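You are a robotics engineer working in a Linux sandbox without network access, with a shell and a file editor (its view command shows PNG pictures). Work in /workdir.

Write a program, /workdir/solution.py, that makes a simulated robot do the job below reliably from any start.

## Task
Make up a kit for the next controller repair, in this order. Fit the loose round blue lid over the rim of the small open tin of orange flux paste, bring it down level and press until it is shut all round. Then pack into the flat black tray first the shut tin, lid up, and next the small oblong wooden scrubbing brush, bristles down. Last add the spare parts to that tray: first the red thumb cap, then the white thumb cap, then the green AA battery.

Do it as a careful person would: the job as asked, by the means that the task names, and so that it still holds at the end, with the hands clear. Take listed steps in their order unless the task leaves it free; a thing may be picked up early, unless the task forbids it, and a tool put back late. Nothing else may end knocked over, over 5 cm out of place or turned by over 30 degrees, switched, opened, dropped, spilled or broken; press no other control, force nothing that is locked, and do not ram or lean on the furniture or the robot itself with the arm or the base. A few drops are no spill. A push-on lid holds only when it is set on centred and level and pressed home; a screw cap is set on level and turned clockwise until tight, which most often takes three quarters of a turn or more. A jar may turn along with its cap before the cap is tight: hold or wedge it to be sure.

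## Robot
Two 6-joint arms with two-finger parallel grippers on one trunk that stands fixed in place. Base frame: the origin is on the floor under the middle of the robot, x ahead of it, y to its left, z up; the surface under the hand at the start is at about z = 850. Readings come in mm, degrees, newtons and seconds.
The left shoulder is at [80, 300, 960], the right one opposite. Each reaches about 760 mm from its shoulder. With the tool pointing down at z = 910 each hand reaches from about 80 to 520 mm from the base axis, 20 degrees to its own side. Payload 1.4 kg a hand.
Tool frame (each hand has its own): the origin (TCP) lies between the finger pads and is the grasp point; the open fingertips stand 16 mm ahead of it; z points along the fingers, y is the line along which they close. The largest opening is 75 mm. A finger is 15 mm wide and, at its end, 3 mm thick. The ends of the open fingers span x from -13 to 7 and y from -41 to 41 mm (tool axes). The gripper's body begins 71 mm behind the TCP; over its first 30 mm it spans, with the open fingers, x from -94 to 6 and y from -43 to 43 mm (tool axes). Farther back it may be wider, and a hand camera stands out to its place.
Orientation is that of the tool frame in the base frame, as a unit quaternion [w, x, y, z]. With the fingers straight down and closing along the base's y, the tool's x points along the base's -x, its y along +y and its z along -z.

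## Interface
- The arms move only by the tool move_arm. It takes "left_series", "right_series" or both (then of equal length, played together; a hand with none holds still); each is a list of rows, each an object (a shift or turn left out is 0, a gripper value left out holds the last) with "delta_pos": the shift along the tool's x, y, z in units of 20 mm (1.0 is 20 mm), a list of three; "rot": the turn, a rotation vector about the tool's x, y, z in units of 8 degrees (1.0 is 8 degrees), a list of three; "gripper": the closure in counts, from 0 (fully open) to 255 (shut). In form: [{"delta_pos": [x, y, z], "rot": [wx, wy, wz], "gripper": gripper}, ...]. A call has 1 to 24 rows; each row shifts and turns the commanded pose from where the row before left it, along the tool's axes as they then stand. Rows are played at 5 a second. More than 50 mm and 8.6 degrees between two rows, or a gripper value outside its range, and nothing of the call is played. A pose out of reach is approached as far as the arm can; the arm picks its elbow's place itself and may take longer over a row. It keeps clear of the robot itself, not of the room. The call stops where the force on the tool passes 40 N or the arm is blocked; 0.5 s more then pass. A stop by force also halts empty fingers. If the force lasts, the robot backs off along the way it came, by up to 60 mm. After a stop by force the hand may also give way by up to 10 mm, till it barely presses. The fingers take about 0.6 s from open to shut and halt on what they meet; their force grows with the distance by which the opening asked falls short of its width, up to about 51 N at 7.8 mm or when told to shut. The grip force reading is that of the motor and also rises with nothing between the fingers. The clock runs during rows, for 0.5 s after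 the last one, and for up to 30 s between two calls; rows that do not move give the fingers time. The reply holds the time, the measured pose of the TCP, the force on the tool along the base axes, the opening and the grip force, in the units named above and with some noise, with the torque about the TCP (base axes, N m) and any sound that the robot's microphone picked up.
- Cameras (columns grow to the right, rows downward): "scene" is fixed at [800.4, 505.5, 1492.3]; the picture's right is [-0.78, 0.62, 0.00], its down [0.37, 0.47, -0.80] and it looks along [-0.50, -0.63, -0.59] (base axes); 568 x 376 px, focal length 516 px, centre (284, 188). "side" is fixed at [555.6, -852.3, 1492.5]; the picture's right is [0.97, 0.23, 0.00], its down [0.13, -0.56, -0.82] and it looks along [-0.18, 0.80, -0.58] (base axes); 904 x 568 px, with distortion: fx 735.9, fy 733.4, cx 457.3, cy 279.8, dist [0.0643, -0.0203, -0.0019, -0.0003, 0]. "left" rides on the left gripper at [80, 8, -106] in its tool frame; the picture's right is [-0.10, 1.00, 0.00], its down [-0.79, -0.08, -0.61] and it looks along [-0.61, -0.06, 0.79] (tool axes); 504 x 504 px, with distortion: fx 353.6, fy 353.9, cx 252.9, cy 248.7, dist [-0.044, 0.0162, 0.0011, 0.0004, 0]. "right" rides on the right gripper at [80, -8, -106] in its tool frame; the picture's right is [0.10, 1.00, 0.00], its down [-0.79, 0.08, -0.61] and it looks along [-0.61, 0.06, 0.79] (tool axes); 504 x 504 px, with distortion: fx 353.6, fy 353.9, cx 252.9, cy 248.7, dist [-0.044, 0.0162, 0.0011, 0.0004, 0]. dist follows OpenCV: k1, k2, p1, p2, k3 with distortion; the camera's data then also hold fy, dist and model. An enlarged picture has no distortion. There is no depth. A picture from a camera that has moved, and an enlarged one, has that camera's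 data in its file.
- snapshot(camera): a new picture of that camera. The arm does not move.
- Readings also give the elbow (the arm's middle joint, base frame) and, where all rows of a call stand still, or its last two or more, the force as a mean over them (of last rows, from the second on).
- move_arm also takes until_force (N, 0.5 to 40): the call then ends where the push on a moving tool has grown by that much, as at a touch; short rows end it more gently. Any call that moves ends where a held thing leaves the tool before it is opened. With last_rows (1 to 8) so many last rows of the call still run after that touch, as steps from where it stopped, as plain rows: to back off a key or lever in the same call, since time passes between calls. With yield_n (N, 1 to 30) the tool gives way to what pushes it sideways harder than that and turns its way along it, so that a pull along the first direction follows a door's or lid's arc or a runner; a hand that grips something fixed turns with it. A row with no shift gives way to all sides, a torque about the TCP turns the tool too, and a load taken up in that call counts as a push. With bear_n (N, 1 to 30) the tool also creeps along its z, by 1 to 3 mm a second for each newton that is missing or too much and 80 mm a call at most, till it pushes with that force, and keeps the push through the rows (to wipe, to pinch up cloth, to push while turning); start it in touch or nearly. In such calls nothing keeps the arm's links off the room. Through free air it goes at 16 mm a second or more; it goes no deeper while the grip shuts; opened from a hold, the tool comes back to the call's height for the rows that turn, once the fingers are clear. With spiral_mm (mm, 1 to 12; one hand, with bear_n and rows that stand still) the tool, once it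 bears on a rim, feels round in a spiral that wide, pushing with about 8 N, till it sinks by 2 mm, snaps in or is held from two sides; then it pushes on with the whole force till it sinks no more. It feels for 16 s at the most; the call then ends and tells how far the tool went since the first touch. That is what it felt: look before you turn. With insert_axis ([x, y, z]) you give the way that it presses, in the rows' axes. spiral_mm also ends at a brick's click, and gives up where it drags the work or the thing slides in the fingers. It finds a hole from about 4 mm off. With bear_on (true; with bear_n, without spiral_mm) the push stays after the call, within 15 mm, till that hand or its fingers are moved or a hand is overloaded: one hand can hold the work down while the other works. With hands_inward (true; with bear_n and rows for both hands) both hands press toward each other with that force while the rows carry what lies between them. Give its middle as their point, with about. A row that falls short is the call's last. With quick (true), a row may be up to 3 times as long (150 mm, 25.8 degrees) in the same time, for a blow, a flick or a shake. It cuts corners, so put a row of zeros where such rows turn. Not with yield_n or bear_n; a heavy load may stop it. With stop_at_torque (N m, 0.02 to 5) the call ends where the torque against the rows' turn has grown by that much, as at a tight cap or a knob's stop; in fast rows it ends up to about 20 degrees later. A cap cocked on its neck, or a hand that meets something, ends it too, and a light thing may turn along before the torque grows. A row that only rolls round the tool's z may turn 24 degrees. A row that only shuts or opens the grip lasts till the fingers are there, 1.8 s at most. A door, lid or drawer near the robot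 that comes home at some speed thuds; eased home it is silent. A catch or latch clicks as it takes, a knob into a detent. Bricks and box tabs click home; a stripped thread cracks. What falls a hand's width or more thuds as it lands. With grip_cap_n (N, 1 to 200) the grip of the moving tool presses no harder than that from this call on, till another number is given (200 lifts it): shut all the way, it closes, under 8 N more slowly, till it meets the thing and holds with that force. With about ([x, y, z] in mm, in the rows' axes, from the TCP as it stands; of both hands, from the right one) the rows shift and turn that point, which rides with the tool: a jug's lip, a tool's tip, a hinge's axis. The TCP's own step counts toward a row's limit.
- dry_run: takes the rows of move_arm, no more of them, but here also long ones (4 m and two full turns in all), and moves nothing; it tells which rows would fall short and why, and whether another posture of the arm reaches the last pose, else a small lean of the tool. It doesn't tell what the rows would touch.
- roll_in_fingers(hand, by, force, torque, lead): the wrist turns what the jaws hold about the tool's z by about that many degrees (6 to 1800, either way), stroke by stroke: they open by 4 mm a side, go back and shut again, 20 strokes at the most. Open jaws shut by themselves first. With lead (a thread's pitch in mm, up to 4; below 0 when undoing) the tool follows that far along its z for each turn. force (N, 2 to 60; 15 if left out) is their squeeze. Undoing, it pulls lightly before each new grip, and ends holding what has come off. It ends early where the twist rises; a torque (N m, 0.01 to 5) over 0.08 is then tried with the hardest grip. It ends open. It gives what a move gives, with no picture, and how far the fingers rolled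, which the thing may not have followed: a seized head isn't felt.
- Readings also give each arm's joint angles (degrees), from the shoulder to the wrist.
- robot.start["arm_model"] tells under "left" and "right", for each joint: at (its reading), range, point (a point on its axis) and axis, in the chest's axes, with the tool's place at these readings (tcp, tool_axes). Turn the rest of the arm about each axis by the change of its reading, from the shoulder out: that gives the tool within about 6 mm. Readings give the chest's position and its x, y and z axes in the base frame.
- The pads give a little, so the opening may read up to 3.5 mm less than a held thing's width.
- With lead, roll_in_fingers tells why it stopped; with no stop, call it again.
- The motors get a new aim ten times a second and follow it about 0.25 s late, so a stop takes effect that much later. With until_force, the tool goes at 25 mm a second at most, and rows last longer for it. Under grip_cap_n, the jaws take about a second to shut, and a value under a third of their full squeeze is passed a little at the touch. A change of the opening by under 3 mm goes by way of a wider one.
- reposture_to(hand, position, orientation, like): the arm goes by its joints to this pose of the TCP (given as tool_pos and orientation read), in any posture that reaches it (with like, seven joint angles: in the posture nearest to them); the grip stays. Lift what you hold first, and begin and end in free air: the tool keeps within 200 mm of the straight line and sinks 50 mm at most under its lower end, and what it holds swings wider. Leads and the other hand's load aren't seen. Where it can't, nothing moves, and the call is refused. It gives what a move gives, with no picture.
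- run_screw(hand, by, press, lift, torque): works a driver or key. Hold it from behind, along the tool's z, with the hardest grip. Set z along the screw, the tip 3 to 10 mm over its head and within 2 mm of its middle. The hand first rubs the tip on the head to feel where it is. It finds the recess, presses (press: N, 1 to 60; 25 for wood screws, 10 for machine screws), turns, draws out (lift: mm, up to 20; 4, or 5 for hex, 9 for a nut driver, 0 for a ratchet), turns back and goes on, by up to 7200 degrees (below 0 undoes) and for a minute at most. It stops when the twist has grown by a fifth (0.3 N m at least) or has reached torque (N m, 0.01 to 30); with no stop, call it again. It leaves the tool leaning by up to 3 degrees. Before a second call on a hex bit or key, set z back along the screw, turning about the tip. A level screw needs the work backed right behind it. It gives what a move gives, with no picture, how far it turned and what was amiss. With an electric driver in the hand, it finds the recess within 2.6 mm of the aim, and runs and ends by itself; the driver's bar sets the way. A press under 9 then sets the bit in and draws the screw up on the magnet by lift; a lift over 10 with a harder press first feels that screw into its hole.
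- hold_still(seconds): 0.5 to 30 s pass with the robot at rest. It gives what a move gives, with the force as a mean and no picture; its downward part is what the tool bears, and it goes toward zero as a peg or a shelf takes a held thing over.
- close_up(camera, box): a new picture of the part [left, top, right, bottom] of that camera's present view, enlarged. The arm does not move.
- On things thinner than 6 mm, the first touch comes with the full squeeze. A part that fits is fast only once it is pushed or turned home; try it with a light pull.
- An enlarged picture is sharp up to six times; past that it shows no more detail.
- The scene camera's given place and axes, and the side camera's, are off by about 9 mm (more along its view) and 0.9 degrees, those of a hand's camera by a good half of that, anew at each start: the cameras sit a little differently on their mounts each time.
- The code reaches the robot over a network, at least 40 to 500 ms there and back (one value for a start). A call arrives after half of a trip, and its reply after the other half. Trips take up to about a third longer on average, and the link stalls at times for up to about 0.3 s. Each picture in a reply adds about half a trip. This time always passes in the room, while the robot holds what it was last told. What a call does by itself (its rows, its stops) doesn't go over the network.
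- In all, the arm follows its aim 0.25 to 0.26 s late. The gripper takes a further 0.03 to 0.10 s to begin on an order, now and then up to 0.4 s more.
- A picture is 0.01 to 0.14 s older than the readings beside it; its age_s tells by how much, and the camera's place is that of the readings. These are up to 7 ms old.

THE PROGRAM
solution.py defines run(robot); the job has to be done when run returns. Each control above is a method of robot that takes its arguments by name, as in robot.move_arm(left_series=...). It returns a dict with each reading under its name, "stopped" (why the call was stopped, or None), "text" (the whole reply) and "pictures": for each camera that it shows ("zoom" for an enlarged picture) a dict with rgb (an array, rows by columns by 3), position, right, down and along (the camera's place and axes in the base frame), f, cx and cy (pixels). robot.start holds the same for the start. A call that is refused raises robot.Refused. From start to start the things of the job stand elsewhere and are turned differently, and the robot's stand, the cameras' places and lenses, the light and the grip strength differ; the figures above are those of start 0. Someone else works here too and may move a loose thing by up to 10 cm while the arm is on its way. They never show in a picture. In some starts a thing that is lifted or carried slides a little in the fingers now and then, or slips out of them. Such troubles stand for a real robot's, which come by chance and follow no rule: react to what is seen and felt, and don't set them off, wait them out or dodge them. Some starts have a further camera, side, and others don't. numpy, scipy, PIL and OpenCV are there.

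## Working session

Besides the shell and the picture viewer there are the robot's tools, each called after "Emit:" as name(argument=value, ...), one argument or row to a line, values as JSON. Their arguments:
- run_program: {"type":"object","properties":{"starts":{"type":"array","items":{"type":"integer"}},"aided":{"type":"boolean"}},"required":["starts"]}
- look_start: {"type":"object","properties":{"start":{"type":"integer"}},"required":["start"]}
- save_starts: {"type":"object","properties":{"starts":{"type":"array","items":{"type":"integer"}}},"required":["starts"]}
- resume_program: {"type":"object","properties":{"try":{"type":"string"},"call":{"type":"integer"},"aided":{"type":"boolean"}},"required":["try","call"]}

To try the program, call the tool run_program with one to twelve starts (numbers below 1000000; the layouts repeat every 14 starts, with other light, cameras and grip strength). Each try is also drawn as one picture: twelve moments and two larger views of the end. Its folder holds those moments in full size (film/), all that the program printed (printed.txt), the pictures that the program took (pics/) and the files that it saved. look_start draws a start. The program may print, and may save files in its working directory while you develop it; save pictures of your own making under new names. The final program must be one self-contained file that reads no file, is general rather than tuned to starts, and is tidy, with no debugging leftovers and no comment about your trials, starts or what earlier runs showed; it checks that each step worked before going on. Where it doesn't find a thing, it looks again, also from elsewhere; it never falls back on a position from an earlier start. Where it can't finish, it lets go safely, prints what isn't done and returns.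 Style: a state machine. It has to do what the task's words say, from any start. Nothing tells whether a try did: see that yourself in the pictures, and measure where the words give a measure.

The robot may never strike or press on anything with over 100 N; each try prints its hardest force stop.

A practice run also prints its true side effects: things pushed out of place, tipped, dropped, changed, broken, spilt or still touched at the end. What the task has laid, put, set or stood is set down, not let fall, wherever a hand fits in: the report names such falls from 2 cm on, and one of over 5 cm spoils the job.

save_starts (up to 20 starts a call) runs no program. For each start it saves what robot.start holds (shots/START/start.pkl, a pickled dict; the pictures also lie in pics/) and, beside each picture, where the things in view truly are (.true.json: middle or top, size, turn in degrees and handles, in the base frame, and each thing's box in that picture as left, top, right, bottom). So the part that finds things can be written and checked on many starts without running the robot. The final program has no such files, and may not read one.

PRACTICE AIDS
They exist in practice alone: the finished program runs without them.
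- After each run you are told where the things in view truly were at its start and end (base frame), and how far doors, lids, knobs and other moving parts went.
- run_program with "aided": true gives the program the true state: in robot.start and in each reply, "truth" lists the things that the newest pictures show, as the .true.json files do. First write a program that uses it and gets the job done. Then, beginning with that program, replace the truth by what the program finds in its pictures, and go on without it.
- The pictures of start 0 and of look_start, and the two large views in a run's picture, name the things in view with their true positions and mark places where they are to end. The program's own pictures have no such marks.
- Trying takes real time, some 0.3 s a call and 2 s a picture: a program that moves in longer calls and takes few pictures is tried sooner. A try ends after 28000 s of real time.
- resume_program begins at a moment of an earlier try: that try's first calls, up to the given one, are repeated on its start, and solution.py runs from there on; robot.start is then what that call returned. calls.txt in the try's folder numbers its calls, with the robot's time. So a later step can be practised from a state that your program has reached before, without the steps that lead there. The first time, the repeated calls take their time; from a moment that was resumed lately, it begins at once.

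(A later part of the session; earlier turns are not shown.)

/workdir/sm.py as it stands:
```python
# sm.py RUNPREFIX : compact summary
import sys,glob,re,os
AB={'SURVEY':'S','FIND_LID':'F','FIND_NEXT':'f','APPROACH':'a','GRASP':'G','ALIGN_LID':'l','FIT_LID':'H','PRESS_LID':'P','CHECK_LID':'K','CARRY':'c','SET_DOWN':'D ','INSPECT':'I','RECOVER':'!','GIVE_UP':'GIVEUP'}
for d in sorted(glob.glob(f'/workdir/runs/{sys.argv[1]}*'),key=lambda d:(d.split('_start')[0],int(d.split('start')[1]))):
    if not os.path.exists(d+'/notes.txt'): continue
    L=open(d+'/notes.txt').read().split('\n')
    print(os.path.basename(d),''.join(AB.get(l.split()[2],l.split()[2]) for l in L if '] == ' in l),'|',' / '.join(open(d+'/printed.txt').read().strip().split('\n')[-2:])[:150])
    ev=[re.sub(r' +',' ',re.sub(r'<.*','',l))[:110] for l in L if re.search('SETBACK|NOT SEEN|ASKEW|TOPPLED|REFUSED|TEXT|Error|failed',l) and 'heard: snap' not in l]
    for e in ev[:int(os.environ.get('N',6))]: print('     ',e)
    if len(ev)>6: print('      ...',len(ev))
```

Emit:
run_program(
  starts=[24,26,28,29,30,31,32,33,34,35,36,37],
  aided=true,
)

```text
start 24: the program ran to its end; ended at 541 s after 304 calls; force stops 0; side effects: none; picture: runs/018_start24/film.png
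truly, at the start (base frame, mm): flux tin middle [425.0, -255.0, 859.0], turned 40.0 degrees; board tray top [618.0, -70.0, 852.0], turned -61.0 degrees; board brush middle [673.0, -261.0, 867.0], turned -160.0 degrees; spare thumb cap middle [527.0, 186.0, 859.0], turned -53.0 degrees; spare thumb cap middle [341.0, 171.0, 859.0], turned 120.0 degrees; aa battery middle [336.0, 126.0, 857.0], turned 163.0 degrees; sponge middle [600.0, 220.0, 866.0]; flux tin lid middle [420.0, -110.0, 854.0], turned -90.0 degrees; rubber stamp middle [615.0, 385.0, 889.0], turned -90.0 degrees; repair ticket middle [587.0, 500.0, 850.0], turned -90.0 degrees; insulating tape middle [420.0, -40.0, 859.0], turned -90.0 degrees; new joystick module middle [696.0, 210.0, 863.0], turned -90.0 degrees; scrap tray middle [720.0, 300.0, 867.0], turned -90.0 degrees; worn joystick module middle [723.0, 283.0, 863.0], turned -50.0 degrees; worn joystick module middle [723.0, 322.0, 863.0], turned -90.0 degrees; new joystick module middle [696.0, 172.0, 863.0], turned -90.0 degrees
truly, at the end (base frame, mm): flux tin middle [590.0, -113.0, 861.0], turned 56.0 degrees; board tray top [618.0, -70.0, 852.0], turned -61.0 degrees; board brush middle [606.0, -15.0, 869.0], turned -153.0 degrees; spare thumb cap middle [542.0, -59.0, 861.0], turned -43.0 degrees; spare thumb cap middle [654.0, -105.0, 861.0], turned 90.0 degrees; aa battery middle [628.0, -71.0, 859.0], turned -156.0 degrees; repair ticket middle [587.0, 500.0, 850.0], turned -90.0 degrees; rubber stamp middle [615.0, 385.0, 889.0], turned -90.0 degrees; tweezers middle [641.0, -618.0, 853.0], turned -90.0 degrees; ink pad middle [700.0, 495.0, 858.0], turned -90.0 degrees; tweezers leg middle [646.0, -620.0, 853.0], turned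 to -0.0 degrees (shut 0.0, open 4.0); sponge middle [600.0, 220.0, 866.0]; pry tool middle [666.0, -605.0, 852.0], turned -94.0 degrees
truly, parts that move: tweezers leg turns from 0 (shut) to 4 (open) degrees: -0 at the start, -0 to -0 on the way, -0 at the end; flux remover spray trigger turns from 0 (shut) to 20 (open) degrees: -0 at the start, -0 to -0 on the way, -0 at the end; ultrasonic cleaner start button slides from 0 (shut) to 2 (open) mm: -0 at the start, -0 to -0 on the way, -0 at the end; battery charger right release latch turns from 0 (shut) to 12 (open) degrees: -0 at the start, -0 to -0 on the way, -0 at the end
GRASP: the right arm was stopped: stopped in row 7 (right hand): the held thing left the tool; the commanded pose is now the measured one
The kit is made up.
calls 304 pics 100 cpu 42

start 26: the program ran to its end; ended at 413 s after 249 calls; force stops 0; side effects: none; picture: runs/018_start26/film.png
truly, at the start (base frame, mm): flux tin middle [495.0, -203.0, 859.0], turned -27.0 degrees; board tray top [640.0, -2.0, 852.0], turned 85.0 degrees; board brush middle [687.0, -161.0, 867.0], turned -163.0 degrees; spare thumb cap middle [569.0, 208.0, 859.0], turned 171.0 degrees; spare thumb cap middle [391.0, 55.0, 859.0], turned -154.0 degrees; aa battery middle [372.0, 179.0, 857.0], turned 143.0 degrees; flux tin lid middle [470.0, -110.0, 854.0], turned -90.0 degrees; sponge middle [650.0, 220.0, 866.0]; insulating tape middle [470.0, -40.0, 859.0], turned -90.0 degrees; rubber stamp middle [665.0, 385.0, 889.0], turned -90.0 degrees; repair ticket middle [637.0, 500.0, 850.0], turned -90.0 degrees; new joystick module middle [746.0, 210.0, 863.0], turned -90.0 degrees; new joystick module middle [746.0, 172.0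, 863.0], turned -90.0 degrees; scrap tray middle [770.0, 300.0, 867.0], turned -90.0 degrees; worn joystick module middle [773.0, 283.0, 863.0], turned -50.0 degrees; worn joystick module middle [773.0, 322.0, 863.0], turned -90.0 degrees
truly, at the end (base frame, mm): flux tin middle [581.0, -28.0, 861.0], turned -11.0 degrees; board tray top [640.0, -2.0, 852.0], turned 85.0 degrees; board brush middle [665.0, -44.0, 869.0], turned -158.0 degrees; spare thumb cap middle [577.0, 38.0, 861.0], turned 154.0 degrees; spare thumb cap middle [645.0, 7.0, 861.0], turned -130.0 degrees; aa battery middle [649.0, 42.0, 859.0], turned 156.0 degrees; repair ticket middle [637.0, 500.0, 850.0], turned -90.0 degrees; rubber stamp middle [665.0, 385.0, 889.0], turned -90.0 degrees; tweezers middle [691.0, -618.0, 853.0], turned -90.0 degrees; tweezers leg middle [696.0, -620.0, 853.0], turned to -0.0 degrees (shut 0.0, open 4.0)
truly, parts that move: tweezers leg turns from 0 (shut) to 4 (open) degrees: -0 at the start, -0 to -0 on the way, -0 at the end; flux remover spray trigger turns from 0 (shut) to 20 (open) degrees: -0 at the start, -0 to -0 on the way, -0 at the end; ultrasonic cleaner start button slides from 0 (shut) to 2 (open) mm: -0 at the start, -0 to -0 on the way, -0 at the end
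The kit is made up.
calls 249 pics 77 cpu 31

start 28: the program ran to its end; ended at 461 s after 246 calls; force stops 0; side effects: none; picture: runs/018_start28/film.png
truly, at the start (base frame, mm): flux tin middle [450.0, -295.0, 859.0], turned -56.0 degrees; board tray top [570.0, -20.0, 852.0], turned -90.0 degrees; board brush middle [559.0, -334.0, 867.0], turned 6.0 degrees; spare thumb cap middle [464.0, 147.0, 859.0], turned -167.0 degrees; spare thumb cap middle [382.0, 129.0, 859.0], turned -121.0 degrees; aa battery middle [308.0, 100.0, 857.0], turned -125.0 degrees; flux tin lid middle [420.0, -160.0, 854.0], turned -90.0 degrees; insulating tape middle [420.0, -90.0, 859.0], turned -90.0 degrees; rubber stamp middle [615.0, 335.0, 889.0], turned -90.0 degrees; repair ticket middle [587.0, 450.0, 850.0], turned -90.0 degrees; sponge middle [600.0, 170.0, 866.0]; ink pad middle [700.0, 445.0, 858.0], turned -90.0 degrees; scrap tray middle [720.0, 250.0, 867.0], turned -90.0 degrees; board tray middle [570.0, -20.0, 856.0], turned -90.0 degrees; new joystick module middle [696.0, 160.0, 863.0], turned -90.0 degrees; new joystick module middle [696.0, 122.0, 863.0], turned -90.0 degrees
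truly, at the end (base frame, mm): flux tin middle [558.0, 5.0, 861.0], turned -25.0 degrees; board tray top [570.0, -20.0, 852.0], turned -90.0 degrees; board brush middle [595.0, -61.0, 869.0], turned 24.0 degrees; spare thumb cap middle [508.0, 24.0, 861.0], turned -179.0 degrees; spare thumb cap middle [505.0, -30.0, 861.0], turned -145.0 degrees; aa battery middle [506.0, -76.0, 859.0], turned -138.0 degrees; repair ticket middle [587.0, 450.0, 850.0], turned -90.0 degrees; rubber stamp middle [615.0, 335.0, 889.0], turned -90.0 degrees; ink pad middle [700.0, 445.0, 858.0], turned -90.0 degrees; tweezers middle [641.0, -668.0, 853.0], turned -90.0 degrees; tweezers leg middle [646.0, -670.0, 853.0], turned to -0.0 degrees (shut 0.0, open 4.0); insulating tape middle [420.0, -90.0, 859.0], turned -90.0 degrees; pry tool middle [666.0, -655.0, 852.0], turned -94.0 degrees; sponge middle [600.0, 170.0, 866.0]
truly, parts that move: tweezers leg turns from 0 (shut) to 4 (open) degrees: -0 at the start, -0 to -0 on the way, -0 at the end; flux remover spray trigger turns from 0 (shut) to 20 (open) degrees: -0 at the start, -0 to -0 on the way, -0 at the end; ultrasonic cleaner start button slides from 0 (shut) to 2 (open) mm: -0 at the start, -0 to -0 on the way, -0 at the end
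The kit is made up.
calls 246 pics 78 cpu 40

start 29: the program ran to its end; ended at 365 s after 238 calls; force stops 0; side effects: none; picture: runs/018_start29/film.png
truly, at the start (base frame, mm): flux tin middle [519.0, -337.0, 859.0], turned -62.0 degrees; board tray top [620.0, -70.0, 852.0], turned -90.0 degrees; board brush middle [690.0, -353.0, 867.0], turned -41.0 degrees; spare thumb cap middle [512.0, 68.0, 859.0], turned -49.0 degrees; spare thumb cap middle [450.0, 26.0, 859.0], turned 134.0 degrees; aa battery middle [352.0, -54.0, 857.0], turned -126.0 degrees; repair ticket middle [637.0, 400.0, 850.0], turned -90.0 degrees; rubber stamp middle [665.0, 285.0, 889.0], turned -90.0 degrees; sponge middle [650.0, 120.0, 866.0]; ink pad middle [750.0, 395.0, 858.0], turned -90.0 degrees; worn joystick module middle [773.0, 222.0, 863.0], turned -90.0 degrees; scrap tray middle [770.0, 200.0, 867.0], turned -90.0 degrees; worn joystick module middle [773.0, 183.0, 863.0], turned -50.0 degrees; new joystick module middle [746.0, 110.0, 863.0], turned -90.0 degrees; flux tin lid middle [470.0, -210.0, 854.0], turned -90.0 degrees; new joystick module middle [746.0, 72.0, 863.0], turned -90.0 degrees
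truly, at the end (base frame, mm): flux tin middle [570.0, -88.0, 861.0], turned -34.0 degrees; board tray top [620.0, -70.0, 852.0], turned -90.0 degrees; board brush middle [633.0, -23.0, 869.0], turned 11.0 degrees; spare thumb cap middle [555.0, -23.0, 861.0], turned -79.0 degrees; spare thumb cap middle [626.0, -82.0, 861.0], turned 130.0 degrees; aa battery middle [635.0, -125.0, 859.0], turned -163.0 degrees; repair ticket middle [637.0, 400.0, 850.0], turned -90.0 degrees; insulating tape middle [470.0, -140.0, 859.0], turned -90.0 degrees; rubber stamp middle [665.0, 285.0, 889.0], turned -90.0 degrees
truly, parts that move: tweezers leg turns from 0 (shut) to 4 (open) degrees: -0 at the start, -0 to -0 on the way, -0 at the end; flux remover spray trigger turns from 0 (shut) to 20 (open) degrees: -0 at the start, -0 to -0 on the way, -0 at the end; battery charger right release latch turns from 0 (shut) to 12 (open) degrees: -0 at the start, -0 to -0 on the way, -0 at the end
The kit is made up.
calls 238 pics 79 cpu 36

start 30: the program ran to its end; ended at 408 s after 257 calls; force stops 0; side effects: none; picture: runs/018_start30/film.png
truly, at the start (base frame, mm): flux tin middle [454.0, -277.0, 859.0], turned -33.0 degrees; board tray top [570.0, 30.0, 852.0], turned -90.0 degrees; board brush middle [555.0, -193.0, 867.0], turned 11.0 degrees; spare thumb cap middle [458.0, 177.0, 859.0], turned 23.0 degrees; spare thumb cap middle [309.0, 148.0, 859.0], turned -167.0 degrees; aa battery middle [359.0, 50.0, 857.0], turned 176.0 degrees; sponge middle [600.0, 220.0, 866.0]; rubber stamp middle [615.0, 385.0, 889.0], turned -90.0 degrees; repair ticket middle [587.0, 500.0, 850.0], turned -90.0 degrees; new joystick module middle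 [696.0, 210.0, 863.0], turned -90.0 degrees; scrap tray middle [720.0, 300.0, 867.0], turned -90.0 degrees; board tray middle [570.0, 30.0, 856.0], turned -90.0 degrees; worn joystick module middle [723.0, 283.0, 863.0], turned -50.0 degrees; worn joystick module middle [723.0, 322.0, 863.0], turned -90.0 degrees; new joystick module middle [696.0, 172.0, 863.0], turned -90.0 degrees; new joystick module middle [696.0, 134.0, 863.0], turned -90.0 degrees
truly, at the end (base frame, mm): flux tin middle [534.0, 35.0, 861.0], turned -1.0 degrees; board tray top [570.0, 30.0, 852.0], turned -90.0 degrees; board brush middle [594.0, 2.0, 869.0], turned 30.0 degrees; spare thumb cap middle [504.0, 86.0, 861.0], turned -3.0 degrees; spare thumb cap middle [513.0, -31.0, 861.0], turned 180.0 degrees; aa battery middle [577.0, 65.0, 859.0], turned 156.0 degrees; repair ticket middle [587.0, 500.0, 850.0], turned -90.0 degrees; rubber stamp middle [615.0, 385.0, 889.0], turned -90.0 degrees; tweezers middle [641.0, -618.0, 853.0], turned -90.0 degrees; tweezers leg middle [646.0, -620.0, 853.0], turned to -0.0 degrees (shut 0.0, open 4.0); ink pad middle [700.0, 495.0, 858.0], turned -90.0 degrees; sponge middle [600.0, 220.0, 866.0]; pry tool middle [666.0, -605.0, 852.0], turned -94.0 degrees
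truly, parts that move: flux remover spray trigger turns from 0 (shut) to 20 (open) degrees: -0 at the start, -0 to -0 on the way, -0 at the end; battery charger right release latch turns from 0 (shut) to 12 (open) degrees: -0 at the start, -0 to -0 on the way, -0 at the end; tweezers leg turns from 0 (shut) to 4 (open) degrees: -0 at the start, -0 to -0 on the way, -0 at the end
The kit is made up.
calls 257 pics 83 cpu 43

start 31: the program ran to its end; ended at 381 s after 241 calls; force stops 0; side effects: none; picture: runs/018_start31/film.png
truly, at the start (base frame, mm): flux tin middle [512.0, -178.0, 859.0], turned 131.0 degrees; board tray top [570.0, -20.0, 852.0], turned -90.0 degrees; board brush middle [510.0, -286.0, 867.0], turned 7.0 degrees; spare thumb cap middle [458.0, 118.0, 859.0], turned -40.0 degrees; spare thumb cap middle [368.0, 77.0, 859.0], turned 70.0 degrees; aa battery middle [371.0, 19.0, 857.0], turned -139.0 degrees; flux tin lid middle [420.0, -160.0, 854.0], turned -90.0 degrees; insulating tape middle [420.0, -90.0, 859.0], turned -90.0 degrees; rubber stamp middle [615.0, 335.0, 889.0], turned -90.0 degrees; sponge middle [600.0, 170.0, 866.0]; repair ticket middle [587.0, 450.0, 850.0], turned -90.0 degrees; ink pad middle [700.0, 445.0, 858.0], turned -90.0 degrees; scrap tray middle [720.0, 250.0, 867.0], turned -90.0 degrees; worn joystick module middle [723.0, 272.0, 863.0], turned -90.0 degrees; new joystick module middle [696.0, 160.0, 863.0], turned -90.0 degrees; worn joystick module middle [723.0, 233.0, 863.0], turned -50.0 degrees
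truly, at the end (base frame, mm): flux tin middle [560.0, 3.0, 861.0], turned 146.0 degrees; board tray top [570.0, -20.0, 852.0], turned -90.0 degrees; board brush middle [535.0, -71.0, 869.0], turned -5.0 degrees; spare thumb cap middle [508.0, 35.0, 861.0], turned -60.0 degrees; spare thumb cap middle [504.0, -13.0, 861.0], turned 37.0 degrees; aa battery middle [616.0, -38.0, 859.0], turned -141.0 degrees; repair ticket middle [587.0, 450.0, 850.0], turned -90.0 degrees; rubber stamp middle [615.0, 335.0, 889.0], turned -90.0 degrees; ink pad middle [700.0, 445.0, 858.0], turned -90.0 degrees; tweezers middle [641.0, -668.0, 853.0], turned -90.0 degrees; tweezers leg middle [646.0, -670.0, 853.0], turned to -0.0 degrees (shut 0.0, open 4.0); insulating tape middle [420.0, -90.0, 859.0], turned -90.0 degrees; pry tool middle [666.0, -655.0, 852.0], turned -94.0 degrees; sponge middle [600.0, 170.0, 866.0]
truly, parts that move: flux remover spray trigger turns from 0 (shut) to 20 (open) degrees: -0 at the start, -0 to -0 on the way, -0 at the end; ultrasonic cleaner start button slides from 0 (shut) to 2 (open) mm: -0 at the start, -0 to -0 on the way, -0 at the end; tweezers leg turns from 0 (shut) to 4 (open) degrees: -0 at the start, -0 to -0 on the way, -0 at the end
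The kit is made up.
calls 241 pics 78 cpu 40

start 32: the program ran to its end; ended at 492 s after 268 calls; force stops 0; side effects: none; picture: runs/018_start32/film.png
truly, at the start (base frame, mm): flux tin middle [477.0, -274.0, 859.0], turned 25.0 degrees; board tray top [620.0, -20.0, 852.0], turned -90.0 degrees; board brush middle [659.0, -245.0, 867.0], turned 143.0 degrees; spare thumb cap middle [494.0, 144.0, 859.0], turned -91.0 degrees; spare thumb cap middle [438.0, 111.0, 859.0], turned 124.0 degrees; aa battery middle [393.0, 39.0, 857.0], turned -154.0 degrees; rubber stamp middle [665.0, 335.0, 889.0], turned -90.0 degrees; sponge middle [650.0, 170.0, 866.0]; repair ticket middle [637.0, 450.0, 850.0], turned -90.0 degrees; ink pad middle [750.0, 445.0, 858.0], turned -90.0 degrees; new joystick module middle [746.0, 160.0, 863.0], turned -90.0 degrees; scrap tray middle [770.0, 250.0, 867.0], turned -90.0 degrees; worn joystick module middle [773.0, 272.0, 863.0], turned -90.0 degrees; worn joystick module middle [773.0, 233.0, 863.0], turned -50.0 degrees; board tray middle [620.0, -20.0, 856.0], turned -90.0 degrees; new joystick module middle [746.0, 122.0, 863.0], turned -90.0 degrees
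truly, at the end (base frame, mm): flux tin middle [565.0, -26.0, 861.0], turned 45.0 degrees; board tray top [616.0, -21.0, 852.0], turned -91.0 degrees; board brush middle [639.0, -60.0, 869.0], turned -160.0 degrees; spare thumb cap middle [555.0, 35.0, 861.0], turned -114.0 degrees; spare thumb cap middle [542.0, -64.0, 861.0], turned 115.0 degrees; aa battery middle [541.0, -91.0, 864.0], turned -142.0 degrees; repair ticket middle [637.0, 450.0, 850.0], turned -90.0 degrees; rubber stamp middle [665.0, 335.0, 889.0], turned -90.0 degrees; insulating tape middle [470.0, -90.0, 859.0], turned -90.0 degrees
truly, parts that move: flux remover spray trigger turns from 0 (shut) to 20 (open) degrees: -0 at the start, -0 to -0 on the way, -0 at the end; ultrasonic cleaner start button slides from 0 (shut) to 2 (open) mm: -0 at the start, -0 to -0 on the way, -0 at the end
GRASP: the white thumb cap is not in the fingers
The kit is made up.
calls 268 pics 87 cpu 37

start 33: the program ran to its end; ended at 480 s after 263 calls; force stops 0; side effects: none; picture: runs/018_start33/film.png
truly, at the start (base frame, mm): flux tin middle [541.0, -320.0, 859.0], turned 152.0 degrees; board tray top [610.0, -3.0, 852.0], turned 2.0 degrees; board brush middle [697.0, -262.0, 867.0], turned 19.0 degrees; spare thumb cap middle [562.0, 125.0, 859.0], turned -149.0 degrees; spare thumb cap middle [450.0, 86.0, 859.0], turned -87.0 degrees; aa battery middle [474.0, -3.0, 857.0], turned 144.0 degrees; rubber stamp middle [665.0, 335.0, 889.0], turned -90.0 degrees; sponge middle [650.0, 170.0, 866.0]; repair ticket middle [637.0, 450.0, 850.0], turned -90.0 degrees; ink pad middle [750.0, 445.0, 858.0], turned -90.0 degrees; board tray middle [610.0, -3.0, 856.0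], turned 2.0 degrees; new joystick module middle [746.0, 160.0, 863.0], turned -90.0 degrees; scrap tray middle [770.0, 250.0, 867.0], turned -90.0 degrees; worn joystick module middle [773.0, 272.0, 863.0], turned -90.0 degrees; worn joystick module middle [773.0, 233.0, 863.0], turned -50.0 degrees; new joystick module middle [746.0, 122.0, 863.0], turned -90.0 degrees
truly, at the end (base frame, mm): flux tin middle [565.0, 0.0, 861.0], turned -179.0 degrees; board tray top [610.0, -3.0, 852.0], turned 2.0 degrees; board brush middle [636.0, -34.0, 869.0], turned 25.0 degrees; spare thumb cap middle [547.0, 59.0, 861.0], turned -145.0 degrees; spare thumb cap middle [549.0, -69.0, 861.0], turned -104.0 degrees; aa battery middle [613.0, 58.0, 859.0], turned 140.0 degrees; repair ticket middle [637.0, 450.0, 850.0], turned -90.0 degrees; rubber stamp middle [665.0, 335.0, 889.0], turned -90.0 degrees; insulating tape middle [470.0, -90.0, 859.0], turned -90.0 degrees; tweezers middle [691.0, -668.0, 853.0], turned -90.0 degrees; ink pad middle [750.0, 445.0, 858.0], turned -90.0 degrees; tweezers leg middle [696.0, -670.0, 853.0], turned to -0.0 degrees (shut 0.0, open 4.0)
truly, parts that move: flux remover spray trigger turns from 0 (shut) to 20 (open) degrees: -0 at the start, -0 to -0 on the way, -0 at the end; tweezers leg turns from 0 (shut) to 4 (open) degrees: -0 at the start, -0 to -0 on the way, -0 at the end
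The kit is made up.
calls 263 pics 80 cpu 36

start 34: the program ran to its end; ended at 504 s after 266 calls; force stops 0; side effects: none; picture: runs/018_start34/film.png
truly, at the start (base frame, mm): flux tin middle [514.0, -219.0, 859.0], turned -99.0 degrees; board tray top [562.0, 18.0, 852.0], turned 1.0 degrees; board brush middle [696.0, -133.0, 867.0], turned -23.0 degrees; spare thumb cap middle [465.0, 186.0, 859.0], turned 24.0 degrees; spare thumb cap middle [392.0, 154.0, 859.0], turned 153.0 degrees; aa battery middle [322.0, 61.0, 857.0], turned -56.0 degrees; flux tin lid middle [420.0, -110.0, 854.0], turned -90.0 degrees; sponge middle [600.0, 220.0, 866.0]; rubber stamp middle [615.0, 385.0, 889.0], turned -90.0 degrees; insulating tape middle [420.0, -40.0, 859.0], turned -90.0 degrees; repair ticket middle [587.0, 500.0, 850.0], turned -90.0 degrees; new joystick module middle [696.0, 210.0, 863.0], turned -90.0 degrees; scrap tray middle [720.0, 300.0, 867.0], turned -90.0 degrees; new joystick module middle [696.0, 172.0, 863.0], turned -90.0 degrees; worn joystick module middle [723.0, 283.0, 863.0], turned -50.0 degrees; board tray middle [562.0, 18.0, 856.0], turned 1.0 degrees
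truly, at the end (base frame, mm): flux tin middle [517.0, 16.0, 861.0], turned -77.0 degrees; board tray top [562.0, 18.0, 852.0], turned 1.0 degrees; board brush middle [595.0, 3.0, 869.0], turned 59.0 degrees; spare thumb cap middle [498.0, 68.0, 861.0], turned 11.0 degrees; spare thumb cap middle [552.0, -41.0, 861.0], turned 142.0 degrees; aa battery middle [541.0, 82.0, 859.0], turned -41.0 degrees; repair ticket middle [587.0, 500.0, 850.0], turned -90.0 degrees; rubber stamp middle [615.0, 385.0, 889.0], turned -90.0 degrees; tweezers middle [641.0, -618.0, 853.0], turned -90.0 degrees; tweezers leg middle [646.0, -620.0, 853.0], turned to -0.0 degrees (shut 0.0, open 4.0); pry tool middle [666.0, -605.0, 852.0], turned -94.0 degrees; ink pad middle [700.0, 495.0, 858.0], turned -90.0 degrees; sponge middle [600.0, 220.0, 866.0]
truly, parts that move: tweezers leg turns from 0 (shut) to 4 (open) degrees: -0 at the start, -0 to -0 on the way, -0 at the end; flux remover spray trigger turns from 0 (shut) to 20 (open) degrees: -0 at the start, -0 to -0 on the way, -0 at the end; ultrasonic cleaner start button slides from 0 (shut) to 2 (open) mm: -0 at the start, -0 to -0 on the way, -0 at the end; battery charger left release latch turns from 0 (shut) to 12 (open) degrees: -0 at the start, -0 to -0 on the way, -0 at the end
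The kit is made up.
calls 266 pics 79 cpu 42

start 35: the program ran to its end; ended at 489 s after 253 calls; force stops 0; side effects: none; picture: runs/018_start35/film.png
truly, at the start (base frame, mm): flux tin middle [458.0, -204.0, 859.0], turned 44.0 degrees; board tray top [620.0, 30.0, 852.0], turned -90.0 degrees; board brush middle [561.0, -241.0, 867.0], turned 91.0 degrees; spare thumb cap middle [483.0, 181.0, 859.0], turned 72.0 degrees; spare thumb cap middle [399.0, 106.0, 859.0], turned -49.0 degrees; aa battery middle [466.0, 100.0, 857.0], turned -146.0 degrees; flux tin lid middle [470.0, -110.0, 854.0], turned -90.0 degrees; sponge middle [650.0, 220.0, 866.0]; insulating tape middle [470.0, -40.0, 859.0], turned -90.0 degrees; rubber stamp middle [665.0, 385.0, 889.0], turned -90.0 degrees; repair ticket middle [637.0, 500.0, 850.0], turned -90.0 degrees; board tray middle [620.0, 30.0, 856.0], turned -90.0 degrees; new joystick module middle [746.0, 210.0, 863.0], turned -90.0 degrees; new joystick module middle [746.0, 172.0, 863.0], turned -90.0 degrees; scrap tray middle [770.0, 300.0, 867.0], turned -90.0 degrees; worn joystick module middle [773.0, 283.0, 863.0], turned -50.0 degrees
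truly, at the end (base frame, mm): flux tin middle [574.0, 27.0, 861.0], turned 65.0 degrees; board tray top [620.0, 30.0, 852.0], turned -90.0 degrees; board brush middle [645.0, 8.0, 869.0], turned 43.0 degrees; spare thumb cap middle [561.0, 85.0, 861.0], turned 49.0 degrees; spare thumb cap middle [548.0, -29.0, 861.0], turned -47.0 degrees; aa battery middle [619.0, 76.0, 859.0], turned 158.0 degrees; repair ticket middle [637.0, 500.0, 850.0], turned -90.0 degrees; rubber stamp middle [665.0, 385.0, 889.0], turned -90.0 degrees; tweezers middle [691.0, -618.0, 853.0], turned -90.0 degrees; tweezers leg middle [696.0, -620.0, 853.0], turned to -0.0 degrees (shut 0.0, open 4.0)
truly, parts that move: tweezers leg turns from 0 (shut) to 4 (open) degrees: -0 at the start, -0 to -0 on the way, -0 at the end; flux remover spray trigger turns from 0 (shut) to 20 (open) degrees: -0 at the start, -0 to -0 on the way, -0 at the end
The kit is made up.
calls 253 pics 78 cpu 35

start 36: the program ran to its end; ended at 479 s after 253 calls; force stops 0; side effects: none; picture: runs/018_start36/film.png
truly, at the start (base frame, mm): flux tin middle [514.0, -327.0, 859.0], turned 174.0 degrees; board tray top [620.0, -70.0, 852.0], turned -90.0 degrees; board brush middle [723.0, -351.0, 867.0], turned -129.0 degrees; spare thumb cap middle [576.0, 135.0, 859.0], turned 137.0 degrees; spare thumb cap middle [350.0, 24.0, 859.0], turned 150.0 degrees; aa battery middle [474.0, -70.0, 857.0], turned 31.0 degrees; repair ticket middle [637.0, 400.0, 850.0], turned -90.0 degrees; rubber stamp middle [665.0, 285.0, 889.0], turned -90.0 degrees; sponge middle [650.0, 120.0, 866.0]; ink pad middle [750.0, 395.0, 858.0], turned -90.0 degrees; worn joystick module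 middle [773.0, 222.0, 863.0], turned -90.0 degrees; scrap tray middle [770.0, 200.0, 867.0], turned -90.0 degrees; worn joystick module middle [773.0, 183.0, 863.0], turned -50.0 degrees; new joystick module middle [746.0, 110.0, 863.0], turned -90.0 degrees; flux tin lid middle [470.0, -210.0, 854.0], turned -90.0 degrees; new joystick module middle [746.0, 72.0, 863.0], turned -90.0 degrees
truly, at the end (base frame, mm): flux tin middle [573.0, -81.0, 861.0], turned -159.0 degrees; board tray top [620.0, -70.0, 852.0], turned -90.0 degrees; board brush middle [657.0, -18.0, 869.0], turned 177.0 degrees; spare thumb cap middle [555.0, -15.0, 861.0], turned 119.0 degrees; spare thumb cap middle [613.0, -130.0, 861.0], turned 123.0 degrees; aa battery middle [644.0, -92.0, 859.0], turned 21.0 degrees; repair ticket middle [637.0, 400.0, 850.0], turned -90.0 degrees; insulating tape middle [470.0, -140.0, 859.0], turned -90.0 degrees; rubber stamp middle [665.0, 285.0, 889.0], turned -90.0 degrees
truly, parts that move: tweezers leg turns from 0 (shut) to 4 (open) degrees: -0 at the start, -0 to -0 on the way, -0 at the end; flux remover spray trigger turns from 0 (shut) to 20 (open) degrees: -0 at the start, -0 to -0 on the way, -0 at the end; battery charger right release latch turns from 0 (shut) to 12 (open) degrees: -0 at the start, -0 to -0 on the way, -0 at the end
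The kit is made up.
calls 253 pics 81 cpu 35

start 37: the program ran to its end; ended at 433 s after 241 calls; force stops 0; side effects: none; picture: runs/018_start37/film.png
truly, at the start (base frame, mm): flux tin middle [520.0, -378.0, 859.0], turned -118.0 degrees; board tray top [651.0, -106.0, 852.0], turned -95.0 degrees; board brush middle [698.0, -350.0, 867.0], turned -156.0 degrees; spare thumb cap middle [477.0, 152.0, 859.0], turned -156.0 degrees; spare thumb cap middle [347.0, 62.0, 859.0], turned -164.0 degrees; aa battery middle [386.0, 12.0, 857.0], turned 172.0 degrees; repair ticket middle [637.0, 400.0, 850.0], turned -90.0 degrees; rubber stamp middle [665.0, 285.0, 889.0], turned -90.0 degrees; sponge middle [650.0, 120.0, 866.0]; ink pad middle [750.0, 395.0, 858.0], turned -90.0 degrees; worn joystick module middle [773.0, 222.0, 863.0], turned -90.0 degrees; scrap tray middle [770.0, 200.0, 867.0], turned -90.0 degrees; worn joystick module middle [773.0, 183.0, 863.0], turned -50.0 degrees; new joystick module middle [746.0, 110.0, 863.0], turned -90.0 degrees; flux tin lid middle [470.0, -210.0, 854.0], turned -90.0 degrees; new joystick module middle [746.0, 72.0, 863.0], turned -90.0 degrees
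truly, at the end (base frame, mm): flux tin middle [601.0, -131.0, 861.0], turned -93.0 degrees; board tray top [651.0, -106.0, 852.0], turned -95.0 degrees; board brush middle [678.0, -91.0, 869.0], turned -162.0 degrees; spare thumb cap middle [598.0, -54.0, 861.0], turned -173.0 degrees; spare thumb cap middle [631.0, -46.0, 861.0], turned -176.0 degrees; aa battery middle [670.0, -159.0, 859.0], turned -167.0 degrees; repair ticket middle [637.0, 400.0, 850.0], turned -90.0 degrees; insulating tape middle [470.0, -140.0, 859.0], turned -90.0 degrees; rubber stamp middle [665.0, 285.0, 889.0], turned -90.0 degrees
truly, parts that move: flux remover spray trigger turns from 0 (shut) to 20 (open) degrees: -0 at the start, -0 to -0 on the way, -0 at the end; battery charger right release latch turns from 0 (shut) to 12 (open) degrees: -0 at the start, -0 to -0 on the way, -0 at the end; ultrasonic cleaner start button slides from 0 (shut) to 2 (open) mm: -0 at the start, -0 to -0 on the way, -0 at the end
The kit is made up.
calls 241 pics 77 cpu 32
```

```bash
cd /workdir && python3 sm.py 018; grep -n "== " runs/018_start32/notes.txt | tail -25
```

```text
018_start24 SFaaGlHPlHPKfaG!faGccD ffafaGcD ffaGcD ffaaGcD ffaaGcD ffI | The kit is made up. / calls 304 pics 100 cpu 42
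      [55] examine failed open tin [ 552.8 -382.7 5.5 0. ] 
      [91] TEXT stopped in row 7 (right hand): the held thing left the tool; the commanded pose is now the measured 
      [91] SETBACK the right arm was stopped: stopped in row 7 (right hand): the held thing left the tool; the comma
      [140] examine failed brush [ 688.2 -259.5 0. 20.2] 
      [140] NOT SEEN brush 
018_start26 SFaGlHPKfaGccD ffaGcD ffaGcD ffaGcD ffaGcD ffI | The kit is made up. / calls 249 pics 77 cpu 31
018_start28 SFaGlHPKfaGcD ffaGcD ffaGcD ffaGcD ffaaGcD ffI | The kit is made up. / calls 246 pics 78 cpu 40
018_start29 SFaGlHPKfaGcD ffaaGcD ffaGcD ffaGcD ffaGcD ffI | The kit is made up. / calls 238 pics 79 cpu 36
      [226] examine failed white thumb cap [662.7 -79.4 -23.1 -0. ] 
018_start30 SFaaGlHPKfaGccD ffaaGcD ffaGcD ffaaGcD ffaGcD ffI | The kit is made up. / calls 257 pics 83 cpu 43
018_start31 SFaGlHPKfaGcD ffaGcD ffaGcD ffaaGcD ffaGcD ffI | The kit is made up. / calls 241 pics 78 cpu 40
018_start32 SFaGlHPKfaGcD ffaGcD ffaGcD ffaGcD faG!ffaaaaffI | The kit is made up. / calls 268 pics 87 cpu 37
      [209] SETBACK the white thumb cap is not in the fingers 
      [248] examine failed battery [546.4 -90.8 2. 28.2] 
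      [248] NOT SEEN battery 
018_start33 SFaGlHPKfaGcD ffaGcD ffaGcD ffaaGcD ffaaGcD ffI | The kit is made up. / calls 263 pics 80 cpu 36
018_start34 SFaGlHPKfaGccD ffaGcD ffaGcD ffaaGcD ffaGcD ffI | The kit is made up. / calls 266 pics 79 cpu 42
018_start35 SFaGlHPKfaGcD ffaGcD ffaGcD ffaaGcD ffaGcD ffI | The kit is made up. / calls 253 pics 78 cpu 35
018_start36 SFaGlHPKfaGcD ffaGcD ffaaGcD ffaaGcD ffaGcD ffI | The kit is made up. / calls 253 pics 81 cpu 35
      [35] examine failed open tin [ 637. -483.3 -7. 0. ] 
018_start37 SFaGlHPKfaGcD ffaGcD ffaGcD ffaGcD ffaGcD ffI | The kit is made up. / calls 241 pics 77 cpu 32
      [33] examine failed open tin [ 628.6 -505.2 -1.2 -0. ] 
159:[121] == FIND_NEXT brush
163:[124] == FIND_NEXT brush
169:[128] == APPROACH red thumb cap
176:[132] == GRASP red thumb cap
186:[141] == CARRY red thumb cap
190:[144] == SET_DOWN red thumb cap
205:[155] == FIND_NEXT red thumb cap
211:[159] == FIND_NEXT red thumb cap
216:[162] == APPROACH white thumb cap
224:[169] == GRASP white thumb cap
236:[180] == CARRY white thumb cap
239:[182] == SET_DOWN white thumb cap
253:[192] == FIND_NEXT white thumb cap
257:[195] == APPROACH white thumb cap
264:[200] == GRASP white thumb cap
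275:[209] == RECOVER white thumb cap
278:[212] == FIND_NEXT white thumb cap
283:[219] == FIND_NEXT white thumb cap
289:[223] == APPROACH battery
296:[229] == APPROACH battery
304:[235] == APPROACH battery
312:[241] == APPROACH battery
321:[248] == FIND_NEXT battery
326:[252] == FIND_NEXT battery
327:[252] == INSPECT battery
```

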